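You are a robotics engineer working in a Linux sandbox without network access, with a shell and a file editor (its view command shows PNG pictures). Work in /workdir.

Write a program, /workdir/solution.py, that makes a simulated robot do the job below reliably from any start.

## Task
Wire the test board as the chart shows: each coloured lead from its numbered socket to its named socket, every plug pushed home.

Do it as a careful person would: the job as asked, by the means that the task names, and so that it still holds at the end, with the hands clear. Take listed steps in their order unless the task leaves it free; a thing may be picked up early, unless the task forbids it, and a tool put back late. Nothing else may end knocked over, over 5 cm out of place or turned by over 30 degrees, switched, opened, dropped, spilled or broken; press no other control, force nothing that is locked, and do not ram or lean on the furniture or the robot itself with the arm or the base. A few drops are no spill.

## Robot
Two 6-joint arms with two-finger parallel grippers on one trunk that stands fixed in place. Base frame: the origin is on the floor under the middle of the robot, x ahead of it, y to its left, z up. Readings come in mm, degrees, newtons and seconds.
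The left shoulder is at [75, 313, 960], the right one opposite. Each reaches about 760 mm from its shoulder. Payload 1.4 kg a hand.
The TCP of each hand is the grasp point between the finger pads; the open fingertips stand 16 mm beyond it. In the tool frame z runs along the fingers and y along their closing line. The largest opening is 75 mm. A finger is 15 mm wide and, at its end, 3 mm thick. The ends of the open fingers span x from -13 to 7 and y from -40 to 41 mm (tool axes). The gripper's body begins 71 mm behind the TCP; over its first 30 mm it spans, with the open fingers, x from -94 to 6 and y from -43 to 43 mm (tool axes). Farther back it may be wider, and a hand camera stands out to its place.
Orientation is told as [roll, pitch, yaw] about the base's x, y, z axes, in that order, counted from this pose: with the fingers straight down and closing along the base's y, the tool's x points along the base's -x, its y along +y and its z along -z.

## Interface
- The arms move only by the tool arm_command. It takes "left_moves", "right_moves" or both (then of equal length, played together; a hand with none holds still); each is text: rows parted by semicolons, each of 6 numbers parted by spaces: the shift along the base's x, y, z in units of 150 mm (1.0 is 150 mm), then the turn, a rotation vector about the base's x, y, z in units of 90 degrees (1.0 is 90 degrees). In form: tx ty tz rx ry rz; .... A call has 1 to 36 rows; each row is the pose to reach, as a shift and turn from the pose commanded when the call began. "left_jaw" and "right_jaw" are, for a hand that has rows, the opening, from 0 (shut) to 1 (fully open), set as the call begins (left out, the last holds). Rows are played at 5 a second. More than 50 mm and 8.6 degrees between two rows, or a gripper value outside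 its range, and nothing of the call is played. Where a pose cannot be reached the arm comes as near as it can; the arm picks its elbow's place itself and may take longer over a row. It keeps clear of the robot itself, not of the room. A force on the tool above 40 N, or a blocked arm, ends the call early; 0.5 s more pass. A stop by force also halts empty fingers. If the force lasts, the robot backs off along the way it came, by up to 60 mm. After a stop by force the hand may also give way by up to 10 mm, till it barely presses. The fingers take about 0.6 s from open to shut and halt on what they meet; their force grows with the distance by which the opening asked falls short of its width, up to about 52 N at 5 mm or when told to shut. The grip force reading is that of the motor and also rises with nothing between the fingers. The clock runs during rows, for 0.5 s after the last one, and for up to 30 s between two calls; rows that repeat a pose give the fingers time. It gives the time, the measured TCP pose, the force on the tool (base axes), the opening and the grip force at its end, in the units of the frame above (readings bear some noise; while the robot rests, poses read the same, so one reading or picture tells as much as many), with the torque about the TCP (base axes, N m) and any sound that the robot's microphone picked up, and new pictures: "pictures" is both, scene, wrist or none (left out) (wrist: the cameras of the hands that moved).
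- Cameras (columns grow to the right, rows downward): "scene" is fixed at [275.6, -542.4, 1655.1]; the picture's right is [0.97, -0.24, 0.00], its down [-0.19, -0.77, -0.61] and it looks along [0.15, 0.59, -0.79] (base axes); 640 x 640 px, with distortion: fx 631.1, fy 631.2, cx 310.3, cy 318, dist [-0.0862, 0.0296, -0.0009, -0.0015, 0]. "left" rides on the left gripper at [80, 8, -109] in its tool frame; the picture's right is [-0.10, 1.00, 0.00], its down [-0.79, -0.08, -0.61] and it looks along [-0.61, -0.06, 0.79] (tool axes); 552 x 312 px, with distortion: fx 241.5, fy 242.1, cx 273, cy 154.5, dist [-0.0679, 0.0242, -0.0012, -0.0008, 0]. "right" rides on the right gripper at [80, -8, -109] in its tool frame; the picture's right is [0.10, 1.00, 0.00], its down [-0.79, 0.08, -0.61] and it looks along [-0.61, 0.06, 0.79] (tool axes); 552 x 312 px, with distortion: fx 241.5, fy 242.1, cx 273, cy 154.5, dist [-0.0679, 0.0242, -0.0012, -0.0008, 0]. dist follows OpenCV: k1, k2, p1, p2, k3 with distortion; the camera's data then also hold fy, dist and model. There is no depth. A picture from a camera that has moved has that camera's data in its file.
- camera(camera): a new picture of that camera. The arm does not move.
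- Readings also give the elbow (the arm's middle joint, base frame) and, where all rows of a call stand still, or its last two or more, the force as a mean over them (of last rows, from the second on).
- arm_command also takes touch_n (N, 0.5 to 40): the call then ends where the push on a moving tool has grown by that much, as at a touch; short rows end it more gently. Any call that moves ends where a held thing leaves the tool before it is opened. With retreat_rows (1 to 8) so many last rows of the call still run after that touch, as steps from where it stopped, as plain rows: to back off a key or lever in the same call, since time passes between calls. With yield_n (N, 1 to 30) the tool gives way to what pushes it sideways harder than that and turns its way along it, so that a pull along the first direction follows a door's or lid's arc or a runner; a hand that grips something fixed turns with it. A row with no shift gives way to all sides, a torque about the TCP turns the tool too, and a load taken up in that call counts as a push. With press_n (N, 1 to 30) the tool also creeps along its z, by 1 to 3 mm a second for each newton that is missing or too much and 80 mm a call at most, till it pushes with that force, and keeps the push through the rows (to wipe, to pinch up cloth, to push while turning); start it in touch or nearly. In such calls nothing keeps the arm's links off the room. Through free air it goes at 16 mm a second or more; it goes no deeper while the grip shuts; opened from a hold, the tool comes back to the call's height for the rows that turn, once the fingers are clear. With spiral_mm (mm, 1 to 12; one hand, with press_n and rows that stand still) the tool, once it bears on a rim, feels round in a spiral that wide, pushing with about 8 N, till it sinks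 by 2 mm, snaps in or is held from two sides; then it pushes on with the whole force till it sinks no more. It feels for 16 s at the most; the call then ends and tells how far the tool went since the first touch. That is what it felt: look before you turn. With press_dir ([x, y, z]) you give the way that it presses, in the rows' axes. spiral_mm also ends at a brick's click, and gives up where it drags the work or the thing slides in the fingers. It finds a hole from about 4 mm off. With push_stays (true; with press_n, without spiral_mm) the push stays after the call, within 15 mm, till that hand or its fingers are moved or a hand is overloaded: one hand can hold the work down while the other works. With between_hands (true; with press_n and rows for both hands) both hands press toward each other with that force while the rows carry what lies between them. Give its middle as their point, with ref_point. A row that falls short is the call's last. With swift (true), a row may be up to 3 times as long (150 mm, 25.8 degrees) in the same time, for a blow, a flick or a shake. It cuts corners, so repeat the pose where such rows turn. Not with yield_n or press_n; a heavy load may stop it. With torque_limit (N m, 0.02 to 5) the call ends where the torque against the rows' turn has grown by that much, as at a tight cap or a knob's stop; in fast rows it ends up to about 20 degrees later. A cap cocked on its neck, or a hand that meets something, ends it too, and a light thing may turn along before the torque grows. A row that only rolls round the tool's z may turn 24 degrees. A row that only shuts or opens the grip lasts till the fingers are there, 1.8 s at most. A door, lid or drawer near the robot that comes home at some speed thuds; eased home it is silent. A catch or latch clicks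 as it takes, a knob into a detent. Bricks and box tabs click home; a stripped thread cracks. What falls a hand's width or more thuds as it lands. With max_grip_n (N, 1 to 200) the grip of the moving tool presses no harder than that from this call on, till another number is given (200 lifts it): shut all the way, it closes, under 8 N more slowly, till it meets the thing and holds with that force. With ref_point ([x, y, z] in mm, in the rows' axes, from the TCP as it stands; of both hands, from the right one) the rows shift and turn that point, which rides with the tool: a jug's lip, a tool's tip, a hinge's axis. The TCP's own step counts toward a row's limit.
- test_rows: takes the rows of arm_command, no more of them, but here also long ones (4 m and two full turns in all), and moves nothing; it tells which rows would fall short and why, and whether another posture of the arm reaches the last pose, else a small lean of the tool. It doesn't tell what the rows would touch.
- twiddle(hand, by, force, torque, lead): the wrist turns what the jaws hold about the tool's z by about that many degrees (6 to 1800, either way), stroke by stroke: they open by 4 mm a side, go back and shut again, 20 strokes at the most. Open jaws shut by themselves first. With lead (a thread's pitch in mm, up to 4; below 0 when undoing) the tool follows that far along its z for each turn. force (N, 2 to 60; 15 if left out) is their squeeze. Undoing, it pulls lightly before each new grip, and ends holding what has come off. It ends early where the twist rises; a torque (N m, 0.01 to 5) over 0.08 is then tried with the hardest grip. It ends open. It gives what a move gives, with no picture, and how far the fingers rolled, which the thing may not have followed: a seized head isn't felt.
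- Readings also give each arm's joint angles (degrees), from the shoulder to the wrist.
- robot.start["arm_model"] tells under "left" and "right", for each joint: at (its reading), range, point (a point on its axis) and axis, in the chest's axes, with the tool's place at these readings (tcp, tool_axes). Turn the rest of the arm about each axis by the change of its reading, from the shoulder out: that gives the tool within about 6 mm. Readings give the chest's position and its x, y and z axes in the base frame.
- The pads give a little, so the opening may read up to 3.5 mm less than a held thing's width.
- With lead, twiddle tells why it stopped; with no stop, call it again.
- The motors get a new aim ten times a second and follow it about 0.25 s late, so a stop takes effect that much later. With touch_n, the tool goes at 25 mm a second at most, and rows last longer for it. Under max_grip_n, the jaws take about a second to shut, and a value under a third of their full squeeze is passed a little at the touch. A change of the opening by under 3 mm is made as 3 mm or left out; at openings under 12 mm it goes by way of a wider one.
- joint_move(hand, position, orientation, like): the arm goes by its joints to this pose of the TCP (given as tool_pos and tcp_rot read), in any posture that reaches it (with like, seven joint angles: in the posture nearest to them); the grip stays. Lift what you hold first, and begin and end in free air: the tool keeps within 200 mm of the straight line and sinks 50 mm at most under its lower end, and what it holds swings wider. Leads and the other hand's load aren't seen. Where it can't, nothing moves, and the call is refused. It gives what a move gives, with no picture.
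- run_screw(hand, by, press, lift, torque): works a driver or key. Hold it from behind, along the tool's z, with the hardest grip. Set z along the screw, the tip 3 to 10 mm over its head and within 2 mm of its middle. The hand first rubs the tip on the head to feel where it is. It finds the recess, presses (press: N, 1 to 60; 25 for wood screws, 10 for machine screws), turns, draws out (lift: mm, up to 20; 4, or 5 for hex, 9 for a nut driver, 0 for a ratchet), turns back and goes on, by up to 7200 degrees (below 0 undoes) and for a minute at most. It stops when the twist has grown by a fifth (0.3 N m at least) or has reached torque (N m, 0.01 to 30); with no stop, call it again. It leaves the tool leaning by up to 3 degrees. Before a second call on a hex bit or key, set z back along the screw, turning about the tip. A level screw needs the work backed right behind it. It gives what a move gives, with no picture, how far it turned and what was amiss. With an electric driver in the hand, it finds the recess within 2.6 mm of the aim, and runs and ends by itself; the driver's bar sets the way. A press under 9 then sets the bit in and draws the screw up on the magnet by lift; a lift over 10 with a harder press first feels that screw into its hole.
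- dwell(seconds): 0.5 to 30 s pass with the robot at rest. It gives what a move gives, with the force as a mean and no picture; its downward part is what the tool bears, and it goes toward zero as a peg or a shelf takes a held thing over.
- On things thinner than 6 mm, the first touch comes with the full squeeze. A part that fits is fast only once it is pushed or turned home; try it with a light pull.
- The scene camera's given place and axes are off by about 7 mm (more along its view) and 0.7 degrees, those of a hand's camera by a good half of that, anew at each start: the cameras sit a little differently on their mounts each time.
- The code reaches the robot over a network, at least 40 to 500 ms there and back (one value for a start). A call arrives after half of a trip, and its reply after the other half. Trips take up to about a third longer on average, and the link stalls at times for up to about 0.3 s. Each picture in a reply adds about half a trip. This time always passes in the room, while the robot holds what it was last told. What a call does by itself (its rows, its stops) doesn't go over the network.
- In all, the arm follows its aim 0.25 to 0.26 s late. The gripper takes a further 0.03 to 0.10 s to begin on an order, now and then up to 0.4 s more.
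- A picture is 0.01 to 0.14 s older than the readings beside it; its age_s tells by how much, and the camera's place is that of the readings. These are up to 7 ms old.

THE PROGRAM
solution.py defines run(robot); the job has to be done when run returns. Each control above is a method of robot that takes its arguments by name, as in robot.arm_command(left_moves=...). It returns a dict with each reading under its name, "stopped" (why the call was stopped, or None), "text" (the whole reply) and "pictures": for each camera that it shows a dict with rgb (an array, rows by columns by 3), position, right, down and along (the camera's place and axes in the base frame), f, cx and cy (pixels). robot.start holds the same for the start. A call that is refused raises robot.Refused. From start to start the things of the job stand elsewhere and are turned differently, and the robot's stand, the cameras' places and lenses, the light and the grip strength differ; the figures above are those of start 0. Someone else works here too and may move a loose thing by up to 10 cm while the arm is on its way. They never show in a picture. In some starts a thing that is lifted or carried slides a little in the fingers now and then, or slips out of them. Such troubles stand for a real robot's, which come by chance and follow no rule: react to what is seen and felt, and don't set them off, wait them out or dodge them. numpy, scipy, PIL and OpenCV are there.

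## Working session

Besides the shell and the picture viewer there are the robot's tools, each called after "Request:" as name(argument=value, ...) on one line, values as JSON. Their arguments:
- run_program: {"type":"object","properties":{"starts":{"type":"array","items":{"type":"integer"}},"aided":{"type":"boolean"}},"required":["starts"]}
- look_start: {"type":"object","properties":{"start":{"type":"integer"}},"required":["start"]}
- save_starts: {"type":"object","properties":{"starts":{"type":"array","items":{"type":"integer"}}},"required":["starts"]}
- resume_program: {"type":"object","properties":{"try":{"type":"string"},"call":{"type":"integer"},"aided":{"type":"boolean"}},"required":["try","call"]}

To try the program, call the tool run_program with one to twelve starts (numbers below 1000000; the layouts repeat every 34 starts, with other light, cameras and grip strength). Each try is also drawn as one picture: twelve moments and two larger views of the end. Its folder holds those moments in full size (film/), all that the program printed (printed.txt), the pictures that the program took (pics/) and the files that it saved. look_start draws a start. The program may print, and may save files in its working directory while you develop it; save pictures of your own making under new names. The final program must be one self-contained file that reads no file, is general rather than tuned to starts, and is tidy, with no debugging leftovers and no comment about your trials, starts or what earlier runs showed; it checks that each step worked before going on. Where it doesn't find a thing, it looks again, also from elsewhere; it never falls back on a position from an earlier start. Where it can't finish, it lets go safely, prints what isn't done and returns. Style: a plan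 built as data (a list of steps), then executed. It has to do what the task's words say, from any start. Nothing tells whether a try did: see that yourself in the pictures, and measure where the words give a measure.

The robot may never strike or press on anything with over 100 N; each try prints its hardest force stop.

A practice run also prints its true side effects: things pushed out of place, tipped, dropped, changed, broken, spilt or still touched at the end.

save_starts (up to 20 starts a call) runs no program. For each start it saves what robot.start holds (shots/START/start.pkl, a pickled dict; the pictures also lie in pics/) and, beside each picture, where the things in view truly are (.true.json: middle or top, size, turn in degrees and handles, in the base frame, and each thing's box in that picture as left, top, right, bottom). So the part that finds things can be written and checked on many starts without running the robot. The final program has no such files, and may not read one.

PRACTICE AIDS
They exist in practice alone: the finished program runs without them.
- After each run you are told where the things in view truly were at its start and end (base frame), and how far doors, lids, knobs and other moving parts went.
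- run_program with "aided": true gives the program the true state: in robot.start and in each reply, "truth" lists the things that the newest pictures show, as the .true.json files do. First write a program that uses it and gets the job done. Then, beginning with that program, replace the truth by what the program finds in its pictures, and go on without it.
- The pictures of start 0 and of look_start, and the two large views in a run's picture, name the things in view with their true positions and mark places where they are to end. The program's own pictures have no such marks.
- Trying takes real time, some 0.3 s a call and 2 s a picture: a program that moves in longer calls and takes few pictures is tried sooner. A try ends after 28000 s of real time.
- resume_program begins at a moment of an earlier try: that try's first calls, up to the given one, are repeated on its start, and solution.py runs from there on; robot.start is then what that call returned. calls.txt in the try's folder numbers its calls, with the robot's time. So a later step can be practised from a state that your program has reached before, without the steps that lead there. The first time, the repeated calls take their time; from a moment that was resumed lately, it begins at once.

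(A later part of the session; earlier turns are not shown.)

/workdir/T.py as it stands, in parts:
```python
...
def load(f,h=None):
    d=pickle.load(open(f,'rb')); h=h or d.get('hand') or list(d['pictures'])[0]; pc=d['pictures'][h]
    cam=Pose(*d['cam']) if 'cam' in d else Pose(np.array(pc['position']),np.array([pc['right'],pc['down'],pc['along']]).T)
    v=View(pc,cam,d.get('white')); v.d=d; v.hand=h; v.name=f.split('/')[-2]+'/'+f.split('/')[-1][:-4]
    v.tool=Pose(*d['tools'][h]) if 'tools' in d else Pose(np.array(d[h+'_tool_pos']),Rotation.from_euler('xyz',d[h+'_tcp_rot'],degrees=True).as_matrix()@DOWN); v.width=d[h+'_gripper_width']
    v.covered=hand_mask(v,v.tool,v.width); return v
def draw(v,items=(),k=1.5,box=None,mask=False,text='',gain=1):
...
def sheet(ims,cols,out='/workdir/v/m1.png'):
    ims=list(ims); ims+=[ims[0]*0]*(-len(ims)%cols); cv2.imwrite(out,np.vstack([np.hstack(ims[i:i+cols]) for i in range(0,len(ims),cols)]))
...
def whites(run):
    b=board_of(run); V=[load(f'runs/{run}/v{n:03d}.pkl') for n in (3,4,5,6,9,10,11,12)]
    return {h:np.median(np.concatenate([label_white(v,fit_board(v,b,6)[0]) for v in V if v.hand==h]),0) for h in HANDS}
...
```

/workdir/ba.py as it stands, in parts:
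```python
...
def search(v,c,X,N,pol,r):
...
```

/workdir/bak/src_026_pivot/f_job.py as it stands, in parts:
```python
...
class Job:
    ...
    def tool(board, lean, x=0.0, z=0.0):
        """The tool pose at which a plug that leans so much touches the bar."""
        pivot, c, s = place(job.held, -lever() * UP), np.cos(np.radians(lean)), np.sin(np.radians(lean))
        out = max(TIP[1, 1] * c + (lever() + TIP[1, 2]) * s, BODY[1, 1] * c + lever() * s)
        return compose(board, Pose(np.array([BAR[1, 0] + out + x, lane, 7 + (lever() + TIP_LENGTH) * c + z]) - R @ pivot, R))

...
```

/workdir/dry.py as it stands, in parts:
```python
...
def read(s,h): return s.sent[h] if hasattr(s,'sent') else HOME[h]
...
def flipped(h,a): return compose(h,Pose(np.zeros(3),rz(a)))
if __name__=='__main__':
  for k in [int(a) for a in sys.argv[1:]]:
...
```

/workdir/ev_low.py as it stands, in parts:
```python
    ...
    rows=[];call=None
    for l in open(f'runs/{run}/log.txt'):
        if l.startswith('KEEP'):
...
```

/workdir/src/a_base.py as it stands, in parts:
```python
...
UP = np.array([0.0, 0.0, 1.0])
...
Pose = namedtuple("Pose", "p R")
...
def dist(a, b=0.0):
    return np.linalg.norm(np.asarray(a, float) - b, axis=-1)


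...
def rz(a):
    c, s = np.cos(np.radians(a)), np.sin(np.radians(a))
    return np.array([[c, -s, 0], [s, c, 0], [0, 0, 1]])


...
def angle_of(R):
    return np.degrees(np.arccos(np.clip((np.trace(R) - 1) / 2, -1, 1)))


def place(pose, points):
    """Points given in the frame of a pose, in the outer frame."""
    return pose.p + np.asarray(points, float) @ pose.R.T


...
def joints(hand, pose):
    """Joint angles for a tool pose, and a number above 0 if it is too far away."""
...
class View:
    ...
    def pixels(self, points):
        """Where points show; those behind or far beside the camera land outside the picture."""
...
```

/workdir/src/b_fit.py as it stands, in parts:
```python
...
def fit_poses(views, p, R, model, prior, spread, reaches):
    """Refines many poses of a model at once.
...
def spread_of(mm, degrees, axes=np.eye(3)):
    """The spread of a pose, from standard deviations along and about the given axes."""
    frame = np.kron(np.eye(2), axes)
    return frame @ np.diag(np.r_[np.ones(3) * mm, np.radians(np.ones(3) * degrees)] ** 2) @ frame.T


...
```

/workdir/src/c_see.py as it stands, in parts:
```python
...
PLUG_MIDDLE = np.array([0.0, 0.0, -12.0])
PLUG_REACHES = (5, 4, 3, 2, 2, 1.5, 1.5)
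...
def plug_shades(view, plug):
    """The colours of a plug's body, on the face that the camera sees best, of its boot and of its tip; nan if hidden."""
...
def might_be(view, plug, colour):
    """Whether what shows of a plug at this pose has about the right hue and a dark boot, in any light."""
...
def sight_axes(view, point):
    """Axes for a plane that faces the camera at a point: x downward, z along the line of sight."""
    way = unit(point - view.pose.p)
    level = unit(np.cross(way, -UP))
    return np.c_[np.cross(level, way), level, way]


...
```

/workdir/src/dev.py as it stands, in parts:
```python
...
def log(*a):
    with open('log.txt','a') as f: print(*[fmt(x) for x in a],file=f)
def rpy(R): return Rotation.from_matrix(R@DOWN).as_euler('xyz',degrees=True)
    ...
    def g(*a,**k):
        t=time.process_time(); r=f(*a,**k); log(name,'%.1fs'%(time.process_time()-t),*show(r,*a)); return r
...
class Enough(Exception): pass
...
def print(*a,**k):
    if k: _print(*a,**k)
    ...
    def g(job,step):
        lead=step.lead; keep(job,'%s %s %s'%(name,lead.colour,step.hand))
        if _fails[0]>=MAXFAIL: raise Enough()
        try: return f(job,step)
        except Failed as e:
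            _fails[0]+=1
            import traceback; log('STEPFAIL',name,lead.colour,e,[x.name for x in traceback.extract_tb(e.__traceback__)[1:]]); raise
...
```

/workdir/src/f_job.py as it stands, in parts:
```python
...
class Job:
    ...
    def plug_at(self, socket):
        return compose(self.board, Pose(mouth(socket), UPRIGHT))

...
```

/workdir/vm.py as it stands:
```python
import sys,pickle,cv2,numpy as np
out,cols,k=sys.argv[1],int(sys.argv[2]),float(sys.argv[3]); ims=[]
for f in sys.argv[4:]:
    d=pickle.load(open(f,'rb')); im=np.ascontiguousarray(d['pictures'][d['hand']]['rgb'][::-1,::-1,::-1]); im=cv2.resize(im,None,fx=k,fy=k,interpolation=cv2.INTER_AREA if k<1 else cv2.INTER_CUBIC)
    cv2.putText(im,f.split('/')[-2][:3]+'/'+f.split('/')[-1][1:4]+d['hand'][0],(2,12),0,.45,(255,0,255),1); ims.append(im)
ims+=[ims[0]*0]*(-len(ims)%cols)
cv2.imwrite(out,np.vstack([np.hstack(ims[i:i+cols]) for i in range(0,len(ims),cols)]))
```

```bash
cd /workdir; for s in 2040 2045 2050 2055; do echo; echo == $s; ./S 044_start$s 700; grep -E '^(INJECT|inspect)' runs/044_start$s/log.txt | cut -c1-60; done
```

```text
== 2040

orange(l): pick@67 give@129 take@143 catc@158 plug@172 take@203 plug@222
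green(l): pick@262 give@284 take@298 catc@312 plug@326 take@371 plug@389
purple(l): pick@429 give@488 take@500 catc@524 plug@537 take@580 plug@601!check_grips<the plug has s> pick@611!grip_lying<it is not wher> pick@668!grip_lying<its plug was m> pull@725 catc@744!find_hanging<the hanging pl> give@755 take@769 catc@783!find_hanging<the hanging pl> give@817 take@831 catc@845!find_hanging<the hanging pl> pick@889 give@938 take@952 catc@966!find_hanging<the hanging pl> pick@1052
INJECT tether
inspect 0.3s True [('red', 0), ('green', 2), ('blue', 0), ('

== 2045

orange(l): pick@56 give@76 take@90 catc@105 plug@120 take@151 plug@172
green(l): pick@209 give@232 take@246 catc@261!check_grips<the plug has s> pick@269!grip_lying<its plug was m> pick@333!grip_lying<its plug was m> pick@355 take@375 catc@390 plug@405 take@435 plug@455
purple(l): pick@480 give@502!check_grips<the plug has s> pick@523!grip_lying<it is not wher> pick@582!grip_lying<it is not wher> pick@599!grip_lying<it is not wher> pick@621
INJECT hang

== 2050

orange(l): pick@56 give@75 take@89 catc@103 plug@117 take@148 plug@168
green(l): pick@194 give@214 take@228 catc@242 plug@257 take@286 plug@303
purple(r): pick@341!grip_lying<it is not wher> pick@353!grip_lying<it is not wher> pick@366 take@401 catc@416 plug@431 take@464 plug@485
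brown(r): pick@516 give@537 take@551 catc@566 plug@579 take@610 plug@629
yellow(r): pick@659 give@682 take@694 catc@707 plug@726 take@761 plug@780
red(l): pick@817 take@839 catc@852 plug@867 take@914 plug@934
purple(r): pull@996 catc@1016 plug@1032 take@1081 plug@1100
blue(l): pick@1147!grip_lying<it is not wher> pick@1159!grip_lying<it is not wher> pick@1174!grip_lying<it is not wher> pick@1188!grip_lying<it is not wher> pick@1200 take@1239 catc@1253 plug@1268 take@1300 plug@1319
white(r): pick@1345 take@1365 catc@1380 plug@1395 take@1438 plug@1458
call(1): end@03:50:29END [('re', 2), ('gr', 2), ('bl', 2), ('or', 2), ('pu', 2), ('br', 2), ('wh', 2), ('ye', 2)] t 2478.1
INJECT pull
inspect 1.4s False [('red', 2), ('green', 2), ('blue', 0), (
inspect 1.8s True [('red', 2), ('green', 2), ('blue', 0), ('
inspect 0.7s True [('red', 2), ('green', 2), ('blue', 2), ('

== 2055

orange(l): pick@56 give@77 take@91 catc@106 plug@121 take@151 plug@169
green(l): pick@207 give@228 take@241 catc@254 plug@269 take@301 plug@320
purple(r): pick@356 take@376 catc@391 plug@407 take@446 plug@473
brown(r): pick@499!check_grips<the plug has s> pick@527!grip_lying<it is not wher> pick@652 give@786 take@799 catc@813 plug@828 take@863!hand_over<the plug could> take@898 plug@932!check_grips<the plug has s> pick@949!find_lying<it was not fou> pick@1067!find_lying<it was not fou> pull@1176!grip_seated<its plug was m> pick@1191
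INJECT hoist
```

```bash
cd /workdir; ./K 044_start2050 341 12 . 150; ./K 044_start2050 1147 12 'look|plan|plug_near|lying.*\[\[|lying.*[0-9]' 150;  ./K 044_start2050 1159 12 'look|plan|plug_near' 150; ./K 044_start2050 1200 12 'look|plan|plug_near' 150 | head
```

```text
plan_pick left front NONE
plan_pick right rear NONE
plan_pick left rear [620.5 293.7 745.8] [-65 35]
mv l [621.6 289.9 856.5] [0.2 -25.4 -0.9] err [1.8 -0.1 2.3] F [-7.6 -0.4 -1.2] w 41.8
mv l [611.1 330.3 808.3] [-0.2 -24.8 -61.1] err [-0.9 0.5 -1.5] F [-3.09 -0.33 0.78] w 41.8
look l 72
plug_near NONE
STEPFAIL pick_up purple it is not where it was seen [pick_up bring_nearer grip_lying]
mv r [280.2 -430.4 998.9] [-0.1 -0.2 0] err [0.2 -0.4 -1.1] F [1.59 -0.63 0.56] w 34
mv l [610.7 330 807.9] [-0.3 -24.8 -61] err [-1.3 0.2 -1.8] F [1.96 -0.34 -0.91] w 33.7
mv l [281.2 431.4 998.2] [-0.1 -0.1 -0.1] err [1.2 1.4 -1.8] F [2.73 1.71 1.55] w 33.7
mv r [280.2 -430.4 999] [-0.1 -0.2 0] err [0.2 -0.4 -1] F [0.39 0.12 0.01] w 34
lying_plugs blue [54 [623 -211 748] -66]
lying_plugs blue [88 [679 -221 747] 88 81 [636 -219 747] 88]
lying_plugs blue [78 [702 -219 749] 87 70 [657 -217 749] 88]
look r 201
lying_plugs blue [82 [677 -221 746] 88 78 [634 -219 745] 89]
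plan_pick right front NONE
plan_pick left rear NONE
plan_pick right rear [634.7 -206.7 745.7] [-60 -24]
look r 202
plug_near NONE
look r 203
plan_pick right front NONE
plan_pick left rear NONE
plan_pick right rear [635.5 -206.7 746.2] [-60 -24]
look r 204
plug_near 44.9 d [-3.7 -1.4 -0.9] turn 2.04 [631.2 -220.1 745] wide -3 lean 91
look r 205
plug_near NONE
plan_pick left rear NONE
plan_pick right rear [677.5 -208.8 746.2] [-44 -35]
look r 212
plug_near 54.08 d [1.6 -0.5 -0.8] turn 1.33 [678.6 -221.2 745.4] wide -3 lean 90
look r 213
plug_near 47.44 d [0.1 3.1 0.5] turn 2.75 [679.1 -218.2 745.5] wide -1 lean 92
look r 214
plan_pick right front [516.4 -269.5 749.8] [-65 6]
look r 215
plug_near 30.43 d [2.7 4.4 0.4] turn 3.49 [512.5 -275.2 749.7] wide -34 lean 92
```

```bash
cd /workdir; cat > nf.py <<'E'
# views in which plug_near found nothing during picks, with the guess drawn
from T import *
import re
def picks(run):
    out=[];g=None
    for l in open(f'runs/{run}/log.txt'):
        if l.startswith('KEEP'): w=l.split(); on=w[1]=='pick_up'; col=w[2]; call=int(w[5]) if on else 0; g=None
        elif l.startswith('plan_pick') and 'NONE' not in l: g=np.array(eval(re.search(r'\[.*?\]',l)[0])); how=l.split(']')[1].strip()+']'; hand=l.split()[2]; k=0
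        elif l.startswith('  look'): n=int(l.split()[2])
        elif l.startswith('lying_plugs') and l.count('(')>0: ly=eval(l[l.index('['):])
        elif l.startswith('plug_near') and g is not None:
            s,mid,hd=min(ly,key=lambda x:dist(x[1],g)); tip=rz(hd)[:,0]
            out.append(dict(f=f'runs/{run}/v{n:03d}.pkl',col=col,call=call,k=k,ok='NONE' not in l,guess=plug_at(g-12*tip,tip,np.cross(UP,tip)),how=how,line=l)); k+=1
    return out
if __name__=='__main__':
    ims=[]
    for run in sys.argv[1:]:
        for p in picks(run):
            if p['ok']: continue
            v=load(p['f']); u=v.pixels(p['guess'].p).astype(int); 
            ims.append(draw(v,[(plug_model,p['guess'])],k=1.4,box=(u[0]-110,u[1]-80,u[0]+110,u[1]+80),mask=True,text=p['col'][:2]+str(p['k']),gain=1.2))
    sheet(ims,4)
E
python3 nf.py 044_start2050 044_start2045 044_start2040 044_start2055 043_start1039
```

```text
(no output)
```

View /workdir/v/m1.png

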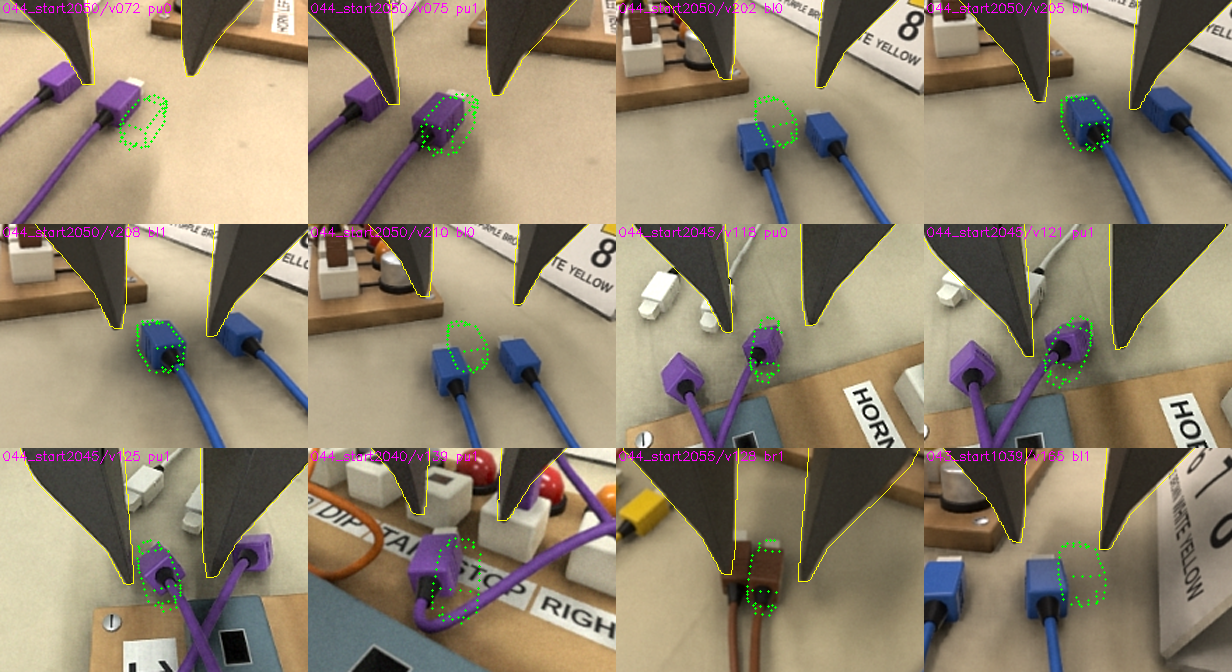

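```bash
cd /workdir; cat > t1.py <<'E'
from nf import *
for run in '044_start2050 044_start2045 044_start2040 044_start2055 043_start1039'.split():
  for p in picks(run):
    if p['ok']: continue
    v=load(p['f']); g=p['guess']
    for depth,turn in ((1,3),(5,12)):
        steps=np.linspace(-18,18,13); P=g.p+np.array(list(itertools.product(steps,steps,(0,)))); R=np.tile(g.R,(len(P),1,1))
        P,R,s=fit_poses([v],P,R,plug_model,Pose(P,R),spread_of([3,3,depth],turn),PLUG_REACHES); k=s.argmax(); q=Pose(P[k],R[k])
        b,bt,e=plug_shades(v,q)
        print(p['f'][-12:-4] if depth==1 else ' '*8,int(s[k]),q.p-g.p,int(angle_of(q.R@g.R.T)),might_be(v,q,p['col']),np.round(b,2).tolist() if depth==1 else '',np.round(bt,2).tolist(),end=' |' if depth==1 else '\n')
E
python3 t1.py 2>&1 | sed -E 's/(0\.[0-9]{2})[0-9]+/\1/g'
```

```text
050/v072 53 [19.2 -9.8  2. ] 4 True [0.47, 0.33, 0.66] [0.15, 0.15, 0.15] |         61 [16.3 -4.1  6.5] 4 True  [0.15, 0.15, 0.15]
050/v075 55 [ 6.2 -2.9 -0.5] 1 True [0.34, 0.23, 0.44] [0.10, 0.10, 0.09] |         56 [ 6.3 -3.3 -0.8] 2 True  [0.10, 0.09, 0.09]
050/v202 28 [-15.6 -14.5  -1.7] 6 True [0.23, 0.36, 0.62] [0.12, 0.12, 0.12] |         42 [-12.5  -4.3  -9.5] 2 True  [0.12, 0.12, 0.12]
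050/v205 41 [ 3.3  3.1 -0.4] 1 True [0.23, 0.33, 0.55] [0.10, 0.10, 0.10] |         42 [ 3.5  3.5 -0.6] 1 True  [0.10, 0.10, 0.10]
050/v208 44 [ 2.7  2.8 -0.6] 1 True [0.25, 0.36, 0.58] [0.12, 0.14, 0.14] |         44 [ 2.9  3.3 -0.9] 1 True  [0.12, 0.14, 0.12]
050/v210 25 [-15.  -16.6  -0.9] 5 True [0.23, 0.34, 0.61] [0.11, 0.10, 0.10] |         36 [-11.6  -6.1  -9.2] 0 True  [0.11, 0.11, 0.11]
045/v118 15 [-11.9 -19.   -0. ] 2 False [0.37, 0.36, 0.31] [0.37, 0.43, 0.47] |         18 [ 1.5  8.9 -3.6] 14 True  [0.11, 0.10, 0.15]
045/v121 11 [-14.1 -13.2   0.2] 2 True [0.36, 0.25, 0.38] [0.28, 0.33, 0.37] |         13 [-10.6  -2.9  -0.2] 15 True  [0.38, 0.23, 0.55]
045/v125 16 [  8.3 -17.6  -0.4] 2 True [0.36, 0.25, 0.43] [0.34, 0.23, 0.44] |         20 [  6.3 -17.2  -1.8] 9 False  [0.43, 0.37, 0.28]
040/v139 37 [ 3.2 10.1  0.2] 10 True [0.43, 0.30, 0.58] [0.15, 0.15, 0.15] |         48 [ 5.2 11.1 -1.5] 15 True  [0.15, 0.15, 0.17]
055/v128 15 [-15.   -0.2  -0.2] 1 True [0.28, 0.18, 0.12] [0.15, 0.15, 0.15] |         16 [ 1.3 -2.7  5.6] 5 True  [0.10, 0.10, 0.09]
039/v165 29 [-13.3 -12.6  -0.3] 1 True [0.40, 0.5, 0.75] [0.15, 0.15, 0.15] |         39 [-13.7  -5.9  -4.3] 3 True  [0.15, 0.15, 0.15]
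```

```bash
cd /workdir; cat > t1.py <<'E'
from nf import *
for run in ['044_start2050']:
  for p in picks(run):
    if p['col']!='blue': continue
    v=load(p['f']); g=p['guess']
    steps=np.linspace(-18,18,13); P=g.p+np.array(list(itertools.product(steps,steps,(0,)))); R=np.tile(g.R,(len(P),1,1))
    P,R,s=fit_poses([v],P,R,plug_model,Pose(P,R),spread_of([3,3,8],5,sight_axes(v,g.p)),PLUG_REACHES); k=s.argmax(); q=Pose(P[k],R[k])
    print(p['f'][-8:-4],p['k'],p['how'],'tool',v.tool.p,rpy(v.tool.R),'q',joints('right',v.tool)[0].round(),int(s[k]),place(q,PLUG_MIDDLE))
E
python3 t1.py; grep calibrate runs/044_start2050/log.txt | tail -1 | cut -c1-330; ./K 044_start2050 1147 40 'mv r' 100 | head -5;  ./K 044_start2050 1159 40 'mv r' 100 | head -6
```

```text
v202 0 [-60, -24] tool [ 621.9 -245.9  801.6] [  1.3 -29.2  64. ] q [  1.  80.  15.  71.  64. -60.] 46 [ 622.3 -220.7  734.1]
v204 0 [-60, -24] tool [ 628.  -245.9  810.6] [ -0.5 -30.   64.5] q [  1.  78.  18.  69.  64. -59.] 45 [ 631.6 -219.   744.1]
v205 1 [-60, -24] tool [ 630.4 -231.1  777.4] [ -0.  -30.2  63.6] q [  3.  78.  26.  60.  64. -57.] 42 [ 638.9 -214.7  745.1]
v207 0 [-60, -24] tool [ 623.9 -246.1  807.2] [  0.7 -29.8  63.2] q [  1.  76.  23.  67.  64. -59.] 44 [ 630.5 -220.2  739.1]
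v208 1 [-60, -24] tool [ 628.4 -236.3  778. ] [ -0.3 -30.4  63.1] q [  2.  75.  33.  56.  64. -57.] 44 [ 637.2 -215.9  744.7]
v210 0 [-60, -24] tool [ 623.9 -246.3  806.5] [  0.3 -29.5  64.1] q [  1.  76.  23.  67.  64. -59.] 40 [ 623.9 -220.5  732.8]
v212 0 [-44, -35] tool [ 660.1 -251.4  803.2] [ -0.3 -46.2  53. ] q [ -2.  66.  50.  33.  54. -45.] 55 [ 678.9 -220.8  745.2]
v213 1 [-44, -35] tool [ 672.9 -231.6  775.7] [  0.8 -46.   52.3] q [ -0.  74.  41.  34.  55. -43.] 47 [ 679.2 -218.1  745.5]
v215 0 [-65, 6] tool [ 513.3 -285.8  816.5] [ -0.4 -24.9  65.9] q [ -2.  41.  85.  43.  67. -65.] 37 [ 510.3 -281.4  760. ]
v216 1 [-65, 6] tool [ 521.5 -267.5  781.8] [  0.3 -25.1  63.2] q [  1.  46.  86.  36.  68. -60.] 27 [ 511.5 -278.6  755. ]
calibrate 1.2s [481.0, 21.1, 755.0][0.0, 0.0, 1.3] right [1.4, -0.3, -0.4, -2.2, 0.4, 2.2] [81.7, -8.3, -109.8] res [0.5, 1.9, 1.0, 1.0, 1.3, 1.0, 0.4, 1.2, 0.4, 1.5, 1.1, 1.5]
mv r [627.6 -218.3 923.1] [0.3 -29.3 8.7] err [-1.5 -2.2 -2.1] F [4.8 0.5 1.9] w 27.8
mv r [630.5 -216.1 850.9] [0.2 -30.1 8.6] err [1.5 0 0.7] F [-6.57 -1.32 0.12] w 27.8
mv r [630.9 -216.2 850.6] [0.2 -30.2 8.6] err [1.9 -0 0.4] F [0.6 0.3 0.5] w 37.7
mv r [630.1 -215.4 919.5] [0.2 -29.4 8.6] err [1.1 0.7 -5.6] F [5 0 -0.3] w 37.7
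mv r [621.9 -245.9 801.6] [1.3 -29.2 64] err [-1.7 0.9 -6.2] F [-0.11 0.46 0.02] w 37.7
mv r [630.8 -214.6 925.3] [0.3 -29.5 8.6] err [1.7 1.6 0.1] F [-1.6 0 -0.7] w 33.7
mv r [633.9 -211.9 854] [0.3 -30.6 8.6] err [4.9 4.2 3.8] F [-7.62 -1.29 -0.23] w 33.7
mv r [633.4 -212.6 853.5] [0.2 -30.4 8.5] err [4.4 3.6 3.3] F [-0.5 -0.2 1.4] w 37.7
mv r [630.2 -213.9 922.7] [0.2 -29.3 8.4] err [1.2 2.3 -2.4] F [5.1 0.3 -1.3] w 37.7
mv r [628 -245.9 810.6] [-0.5 -30 64.5] err [3.8 0.7 2.2] F [-0.24 0.28 1.41] w 37.7
mv r [630.4 -231.1 777.4] [-0 -30.2 63.6] err [2.9 1.1 2.3] F [1.85 -0.31 0.21] w 37.7
```

```bash
cd /workdir; ./K 044_start2040 668 14 'look|plan|plug_near|mv l' 130; for c in 744 783 845 966; do echo "-- $c"; ./K 044_start2040 $c 100 'look|hanging_plug|plug_from' 90 | paste - - | tail -4; done
```

```text
look r 147
look r 148
look r 149
mv l [280.7 429 1001.7] [-0.1 -0.1 0.2] err [0.7 -1 1.7] F [0.34 -0.11 0.1] w 34
look r 150
plan_pick left rear NONE
plan_pick right front [535.1 16.5 778] [-65 -6]
mv l [280.7 429 1001.7] [-0.1 -0.1 0.2] err [0.7 -1 1.7] F [0.2 -0.18 0.02] w 34
look r 151
plug_near 45.94 d [7.3 6.8 -13] turn 4.62 [531.6 18.2 765.2] wide -65 lean 89
look r 152
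plug_near 44.72 d [4.1 0.5 -3.5] turn 2.22 [535.7 18.7 761.3] wide -65 lean 92
mv l [280.7 429.1 1001.7] [-0.1 -0.1 0.2] err [0.7 -0.9 1.7] F [-0.03 -0.19 0.1] w 34
mv l [280.7 429.1 1001.8] [-0.1 -0.1 0.2] err [0.7 -0.9 1.8] F [0.22 0.04 0.25] w 34
-- 744
look r 154	hanging_plug exp [394.9 31.8 1008.7] NONE
look r 155	hanging_plug exp [394.9 31.8 1023.7] NONE
look r 156	hanging_plug exp [394.9 31.8 1103.7] NONE
-- 783
look r 172	hanging_plug exp [398.3 8.2 1029.6] NONE
look r 173	hanging_plug exp [398.3 8.2 1109.6] 58.28 [513.3 112.5 1146.9]
look r 174	hanging_plug exp [398.3 8.2 1109.6] 63.13 [509.3 108.7 1145.1]
look r 175	hanging_plug exp [509.3 108.7 1145.1] NONE
-- 845
look r 190	hanging_plug exp [399.2 6.1 1013.9] NONE
look r 191	hanging_plug exp [399.2 6.1 1028.9] NONE
look r 192	hanging_plug exp [399.2 6.1 1108.9] NONE
look l 193	
-- 966
look r 241	hanging_plug exp [405.9 34.1 1032.8] 73.03 [371.8 133.7 1115.2]
look r 242	hanging_plug exp [405.9 34.1 1032.8] 75.43 [372.1 132.2 1114.5]
look r 243	hanging_plug exp [372.1 132.2 1114.5] NONE
look r 244	hanging_plug exp [405.9 34.1 1112.8] NONE
```

```bash
cd /workdir; R=runs/044_start2040; python3 vm.py v/m1.png 3 0.8 $R/v152.pkl $R/v156.pkl $R/v174.pkl $R/v175.pkl $R/v192.pkl $R/v242.pkl $R/v243.pkl runs/044_start2045/v118.pkl runs/044_start2055/v128.pkl; ./K 044_start2040 668 8 'mv r' 130; ./K 044_start2045 502 30 'look|mv|held|plug_near' 130 | head -16
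```

```text
mv r [542.8 23.2 785] [-0.1 -25.5 19.1] err [1 1.4 13.9] F [-7.17 -3.25 15.28] w 30.9
mv r [542.4 22.7 782.4] [-0.5 -25.6 19.3] err [0.5 1.1 21.6] F [-5.84 -0.94 26.31] w 30.9
mv r [545.5 11.7 782.4] [-3.7 -25.2 20.3] err [3.6 -9.9 21.6] F [-5.45 -3.74 27.44] w 0
mv r [542 23.8 782] [-0.8 -25.4 20.1] err [0.1 2.3 21.3] F [-9.3 -1.33 25.73] w 33.9
mv r [531.9 16.9 812.1] [-0.3 -25.1 19.6] err [1.9 -0.5 -0.9] F [9.6 7.3 -0.2] w 34
mv r [519.7 11.6 862.2] [-0.2 -24.8 19.5] err [1.6 -1.7 -3] F [1 -0.7 -1.1] w 34
mv r [518.8 13.4 910.9] [-0 -25.2 19.4] err [0.7 0.2 0.7] F [-4.4 -3.9 -1.1] w 34
mv r [280.6 -429.9 1000.8] [0.1 -0.2 -0.3] err [0.6 0.1 0.8] F [-3.4 1.52 -1.96] w 34
look l 100
held_plug 40.04 [-16.8 -0.3 17.2] slant -75.97 lean 171.07 centre [582.3 330.3 1267.7]
mv r [280 -429.8 1001.2] [0.1 -0.4 0.3] err [0.1 0.2 1.2] F [0.15 0.17 0.31] w 29.8
mv l [357.8 30 1260.9] [-73.5 -17.4 -0.4] err [2.2 1.3 0.1] F [-1.08 0.3 -1.88] w 15.1
mv r [375.9 -67.5 1237.2] [-108.6 13.9 170.3] err [1.5 -1.2 -1.2] F [1.95 0.13 -0.2] w 29.8
look l 101
held_plug 41.95 [-16.8 -0.4 17.3] slant -76.39 lean 103.09 centre [364.2 15.9 1259]
look r 102
plug_near 68.9 d [2.7 -7.5 -2.1] turn 2.47 [366.4 8.2 1256.5] wide 41 lean 104
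mv r [382.4 -29.9 1251.6] [-107 16.1 173.3] err [-2 0.1 -0.1] F [-2.75 -1.64 -1] w 29.8
look r 103
plug_near 69.07 d [1.8 -0.3 0.1] turn 1.98 [368.3 8.1 1256.3] wide 38 lean 106
mv r [388 -5.8 1258.5] [-107.6 17.7 172.3] err [-1.1 0.7 -0.6] F [-2.38 -1.67 -1.73] w 29.8
mv r [388.3 -6.3 1259.1] [-107.5 17.7 172] err [0 0.8 -0.5] F [1.02 -0.32 -1.12] w 29.8
mv r [387 -6.2 1259] [-107.5 17.6 172] err [-0.2 1 -0.5] F [3.03 0.71 0.65] w 29.8
mv r [387.6 -6.6 1258.2] [-107.5 17.7 171.6] err [0.4 0.6 -1.4] F [0.05 0.02 0.36] w 9.2
```

View /workdir/v/m1.png

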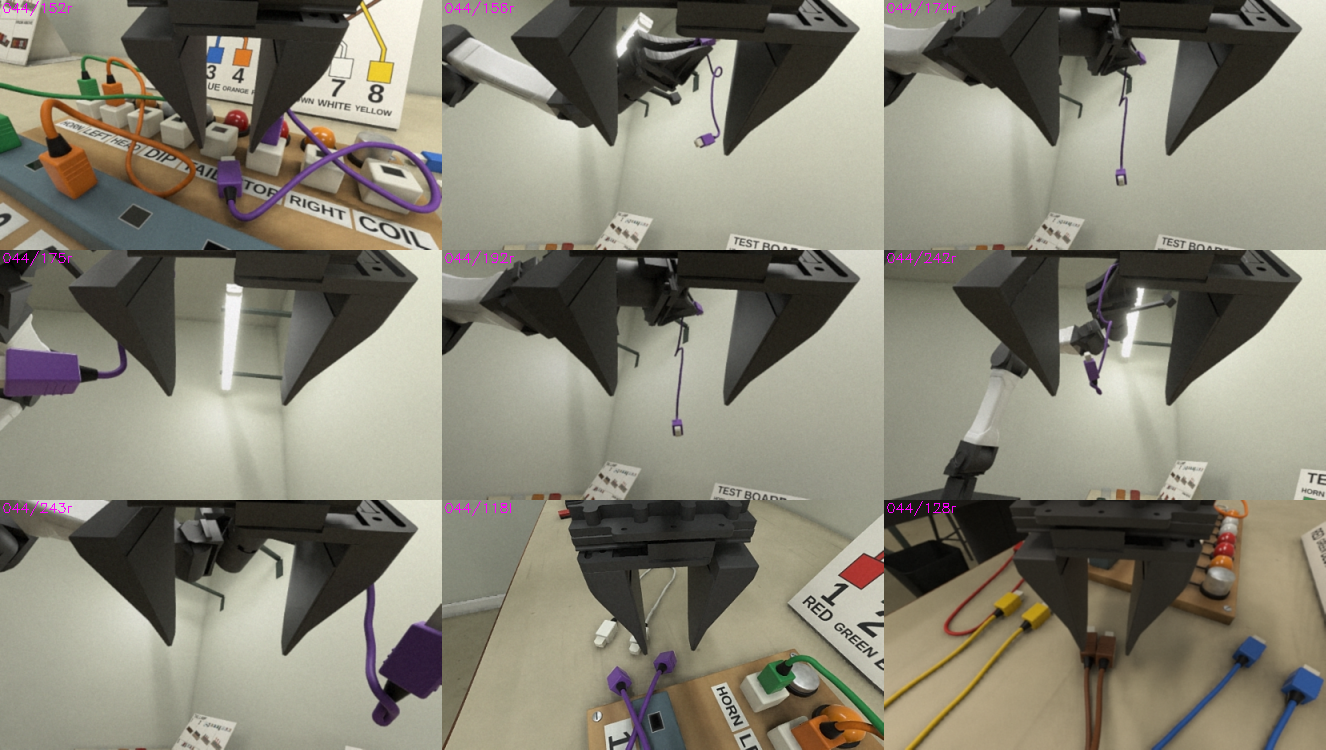

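```bash
cd /workdir; ./K 044_start2045 502 40 . 150 | sed -n '17,24p'; grep -h -B1 -A0 -E 'mv . .* w (8|9|10|11|12)\.[0-9] ' runs/04[1-4]*/log.txt | grep -cE ' w (8|9|10|11|12)\.[0-9] '; cat > t1.py <<'E'
from T import *
import re
for run in sorted(glob.glob('runs/04[1-4]*')):
    run=run[5:]; out=[]; L=[l.split() for l in open(f'runs/{run}/log.txt') if l.startswith('KEEP')]; txt=open(f'runs/{run}/log.txt').read().split('KEEP')[1:]
    for w,t in zip(L,txt):
        if w[1] not in('give_to_helper','catch','pick_up'): continue
        h='l' if w[3]=='right' else 'r'
        ws=[float(x) for x in re.findall(r'mv %s .* w (\S+)'%h,t)]
        if w[1]=='pick_up' and not 5<ws[-1]<17: continue
        out.append(w[1][0]+'%.0f'%ws[-1] if ws else '')
        if 'STEPFAIL' in t: out[-1]+='!'
    print(run[:3],run[9:],' '.join(out))
E
python3 t1.py
```

```text
mv r [387 -6.2 1259] [-107.5 17.6 172] err [-0.2 1 -0.5] F [3.03 0.71 0.65] w 29.8
mv r [387.6 -6.6 1258.2] [-107.5 17.7 171.6] err [0.4 0.6 -1.4] F [0.05 0.02 0.36] w 9.2
mv l [357.6 29.9 1261.4] [-73.5 -17.4 -0.4] err [2 1.2 0.6] F [-3.02 0.21 -1.23] w 30.2 stopped in row 1 right hand: the held thing left the tool; the
mv l [354.3 76.6 1274.3] [-73.3 -17.6 0.1] err [0.5 -0.3 -0.3] F [-4.4 -1.2 -5.7] w 30.2
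STEPFAIL give_to_helper purple thehas slipped in the right hand [give_to_helper hand_over check_grips]
mv l [354.6 76.9 1274.6] [-73.2 -17.2 0] err [0.8 -0 -0] F [-1.9 -0.56 -2.21] w 34.4
mv r [387 -6.1 1258.2] [-107.5 17.7 171.7] err [-0.1 1.1 -1.4] F [-0.06 0.12 0.25] w 34
mv l [278.1 430 1000.4] [-0.3 -0.1 0.4] err [-1.9 0 0.4] F [3.16 1.56 1.13] w 34.2  [heard: thud]
108Traceback (most recent call last):
  File "/workdir/t1.py", line 9, in <module>
    if w[1]=='pick_up' and not 5<ws[-1]<17: continue
                                 ~~^^^^
IndexError: list index out of range
```

```bash
cd /workdir; sed -i "s/if w\[1\]=='pick_up' and not 5<ws\[-1\]<17: continue/if not ws or w[1]=='pick_up' and not 5<ws[-1]<17: continue/" t1.py; python3 t1.py; grep -h 'held thing' runs/04*/log.txt | grep -o 'stopped.*' | cut -c1-140 | sort | uniq -c; grep -c 'held thing' runs/04*/log.txt | grep -v ':0'
```

```text
041 1 g15 c15 c34! c34!
041 14 g15 c15 p15 c15 p15 c15 p15 c15 g15 c15 g15 c15 p15 c15 g15 c15
041 30 g15 c13 g15 c15 p15 c13 p15 c15 g15 c15 g15 c15 p15 c15 g15 c13
041 4 g15 c15 p15 c15 p15 c15 p15 c15 g15 c13 p15 c13 p15 c15 g15 c15
042 1 g15 c15 g15 c15 g15 c15
042 19 g15 c15 g15 c15 g15 c15 g15 c13 g15 c15 p15 c15 p15 c15 p15 c15
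042 4 g15 c15 g15 c15 g15 c13 p15 c15 p15 c15 p15 c15 c34! c34!
042 6 g15 c13 g15 c15
043 1021 g15 c15 g15 c15 g15 c15 g15 c13 g15 c13 p15 c15 p15 c15 g15 c15
043 1026 g15 c15 g15 c15 p15 c15 g15 c15 g15 c15 p15 c15 p15 c15 p15 c15 c15
043 1039 g15 c15 g15 c15 g15 c13 g15 c15 g15 c15 p15 c15 p15 c15 p15 c13
043 1047 g15 c15 g15 c15 g15 c15 p15 c15 g15 c15 g15 p15 c15 p15 c13 g15 c15 g15 c13 g15 c34! g15 c34!
044 2040 g15 c13 g15 c13 g13 c15 c34! g15 c34! g15 c34! g15 c34!
044 2045 g15 c15 g15 c34! p15 c15 g34!
044 2050 g15 c15 g15 c13 p15 c15 g15 c13 g15 c13 p15 c15 c13 p15 c15 p15 c15
044 2055 g15 c13 g15 c13 p15 c15 g13 c15
      1 stopped in row 1 (right hand): the held thing left the tool; the commanded pose is now the 
runs/044_start2045/log.txt:1
```

```bash
cd /workdir; ./K 044_start2040 67 100 'plan_pick|plug_near|lying.*[0-9]' 110; ./K 044_start2055 863 100 'plug_near|held|meeting|w (0|[0-9]|1[0-9]|2[0-4])\.?[0-9]?$' 130 | tail -22;  ./K 044_start2055 932 12 . 170
```

```text
lying_plugs orange [68 [621 -50 746] -75]
lying_plugs orange [47 [619 168 747] -15]
lying_plugs orange [75 [619 -46 747] -88]
lying_plugs orange [75 [602 -27 763] -83]
lying_plugs orange [46 [603 182 772] -74]
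lying_plugs orange [52 [619 -47 747] -84]
lying_plugs orange [55 [605 172 768] -26 49 [608 -33 763] -83]
lying_plugs orange [59 [588 175 791] -21]
lying_plugs orange [80 [383 228 746] -75]
lying_plugs orange [78 [382 226 751] -75 73 [342 215 750] -75]
lying_plugs orange [65 [344 208 769] -75 60 [381 218 770] -77]
lying_plugs orange [44 [594 119 787] 48]
lying_plugs orange [43 [607 -46 771] 23]
lying_plugs orange [46 [594 -49 787] 21]
lying_plugs orange [79 [382 227 747] -75]
plan_pick left rear [385.1 215.5 747.8] [-60 24]
plug_near 64.97 d [1.7 -0.6 -1.7] turn 3.25 [383.6 226.5 745.9] wide 15 lean 91
plug_near 62.2 d [1.4 -3.4 -1] turn 1.21 [385.2 223.2 744.9] wide 14 lean 91
held_plug 36.48 [-9.7 -0.4 7.9] slant 89.28 lean 107.34 centre [548.5 78.9 937.6]
meeting left [486.9 -50.8 1033.6] [67.8 -21.5 -141.7] 42.27 right [467.8 -83.8 1041] [-83.1 -29.8 156.5] 30.77 margin 36.84
held_plug 28.99 [-9.7 -0.4 7.9] slant 89.28 lean 67.84 centre [475.6 -68.7 1035.9]
plug_near 34.97 d [0.3 1 -0.7] turn 2.1 [475.5 -68 1035.2] wide -14 lean 69
plug_near 35.13 d [1.1 -1.2 0] turn 1.67 [476.6 -69.1 1035.5] wide -11 lean 67
plug_near 33.71 d [1.9 -3.9 -0.2] turn 1.51 [478.6 -73 1037.3] wide -10 lean 68
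plug_near 27.2 d [-0.7 0.8 -0.7] turn 2.15 [478.1 -72.4 1036.6] wide -11 lean 68
plug_near 35.11 d [2.6 -2.8 0.1] turn 0.65 [479.1 -71.5 1037.7] wide -9 lean 68
plug_near 28.67 d [-0.6 -0.6 -0.6] turn 2.62 [478.6 -72.3 1037.2] wide -12 lean 68
mv r [416.4 -105.6 992.7] [-0.5 -24.3 6.8] err [0.8 0.8 -0.8] F [-0.1 -0.6 0.3] w 2.6
mv r [354.3 -178.3 955.5] [14.4 -11.3 15.5] err [2.8 0.1 1.1] F [-4.8 -0.3 0.3] w 2.6
mv r [343.1 -179.8 952.7] [17.2 -10.3 21.6] err [3 -0.3 2.7] F [0.3 0.5 -0.3] w 2.6
mv r [342.9 -179.3 817.7] [17.2 -9.9 21.6] err [2.8 0.2 2.7] F [-0.2 -0.04 1.38] w 2.6
mv r [342.7 -178.4 817.6] [17.2 -9.9 21.7] err [2.7 1.1 2.6] F [0.32 -0.06 0] w 33.8
mv r [339.5 -199.5 871.5] [17 -9.6 21.4] err [1.8 0.4 0.2] F [-0.3 0.6 -2.2] w 33.8
put_down right
mv r [339.6 -199.5 871.5] [17 -9.6 21.4] err [2 0.4 0.2] F [0.38 0.58 -1.75] w 33.8
mv l [280.8 429.5 999.5] [0.1 -0.4 -0.2] err [0.9 -0.5 -0.5] F [1.84 0.97 0.29] w 34.3
mv l [280.8 429.4 999.6] [0.1 -0.4 -0.2] err [0.8 -0.6 -0.4] F [2.11 0.8 0.42] w 34.3
mv r [337.5 -200.3 916.2] [17 -9.5 21.4] err [-0.1 -0.4 -0.2] F [-0.9 0.1 -2] w 33.8
mv r [280.7 -430.6 1001.7] [0.1 -0.2 -0.3] err [0.7 -0.6 1.7] F [-3.04 1.02 -1.65] w 33.8
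```

```bash
cd /workdir; ./K 044_start2055 863 100 'mv r|look' 130 | grep -oE 'look . [0-9]+| w [0-9.]+' | uniq | tr '\n' ' '; echo; ./K 044_start2055 898 100 'mv r|look' 130 | grep -oE 'look . [0-9]+| w [0-9.]+' | uniq | tr '\n' ' '; echo; ./K 044_start2055 898 100 'held|meeting' 150;  ./K 044_start2055 932 40 . 150 | head -6; ./K 044_start2055 828 100 'held|footing|push|lower' 150
```

```text
look l 176  w 30.7 look l 177 look r 178  w 30.7 look r 179  w 30.7  w 16.9  w 29.9 look r 180  w 29.9 look r 181  w 29.9  w 16.9  w 29.9 look r 182  w 29.9 look r 183  w 29.9  w 16.6  w 29.6  w 33.5 
look l 184  w 29.6 look l 185 look r 186  w 29.6 look r 187  w 29.6  w 16.9  w 29.9 look r 188  w 29.9 look r 189  w 29.9  w 16.9  w 29.9 look r 190  w 29.9 look r 191  w 29.9  w 15.3 look r 192 
held_plug 28.33 [-9.7 -0.3 7.9] slant 90.25 lean 69.58 centre [476.9 -69.1 1038.4]
meeting left [487.1 -50.9 1033.4] [68.1 -21.9 -142.7] 42.21 right [467.8 -83.8 1041] [-83.1 -29.8 156.5] 30.77 margin 36.84
held_plug 32.02 [-9.7 -0.3 7.9] slant 89.52 lean 68.29 centre [475.3 -69.1 1037.2]
held_plug 20.08 [9.5 -0.4 27.8] slant 35.08 lean 68.49 centre [478.1 -72.7 1036.9]
held_plug 19.97 [8.7 -0.3 29.7] slant 36.05 lean 68.25 centre [477.9 -70.5 1037.2]
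KEEPin brown right call 932 real 03:37:21 {right: neck}
mv r [474 -111.9 1017.4] [-73.2 -49.2 138] err [-0.7 0.5 -0.2] F [-3.1 0.4 0.1] w 15.1
mv r [448.6 -55.5 968.3] [1.3 -35.3 13.1] err [0.6 0.3 2.6] F [1.9 0.6 1.6] w 2.6
mv r [423.8 -55 960.6] [0.2 -35.1 -0.7] err [0.5 1 0.4] F [4.9 2.8 1] w 2.6
mv r [422.9 -56.3 857.7] [0.2 -35 -0.9] err [-0.3 -0.3 2.5] F [-0.12 0.21 1.52] w 2.6
STEPFAILin brown thehas slipped in the right hand [plug_in h carry travel check_grips]
held_plug 29.24 [3.4 0.6 34.6] slant 25.34 lean 0.14 centre [526.8 -142 838.5]
lower at [-1.5 0 0] bears -9.6
push_home True None
```

```bash
cd /workdir; cat > t1.py <<'E'
from T import *
ims=[]
for n in (185,186,187,191,192):
    v=load(f'runs/044_start2055/v{n:03d}.pkl'); ims.append(draw(v,[],k=2.0,box=(170,50,390,230),gain=1.8))
sheet(ims,3)
E
python3 t1.py
```

```text
(no output)
```

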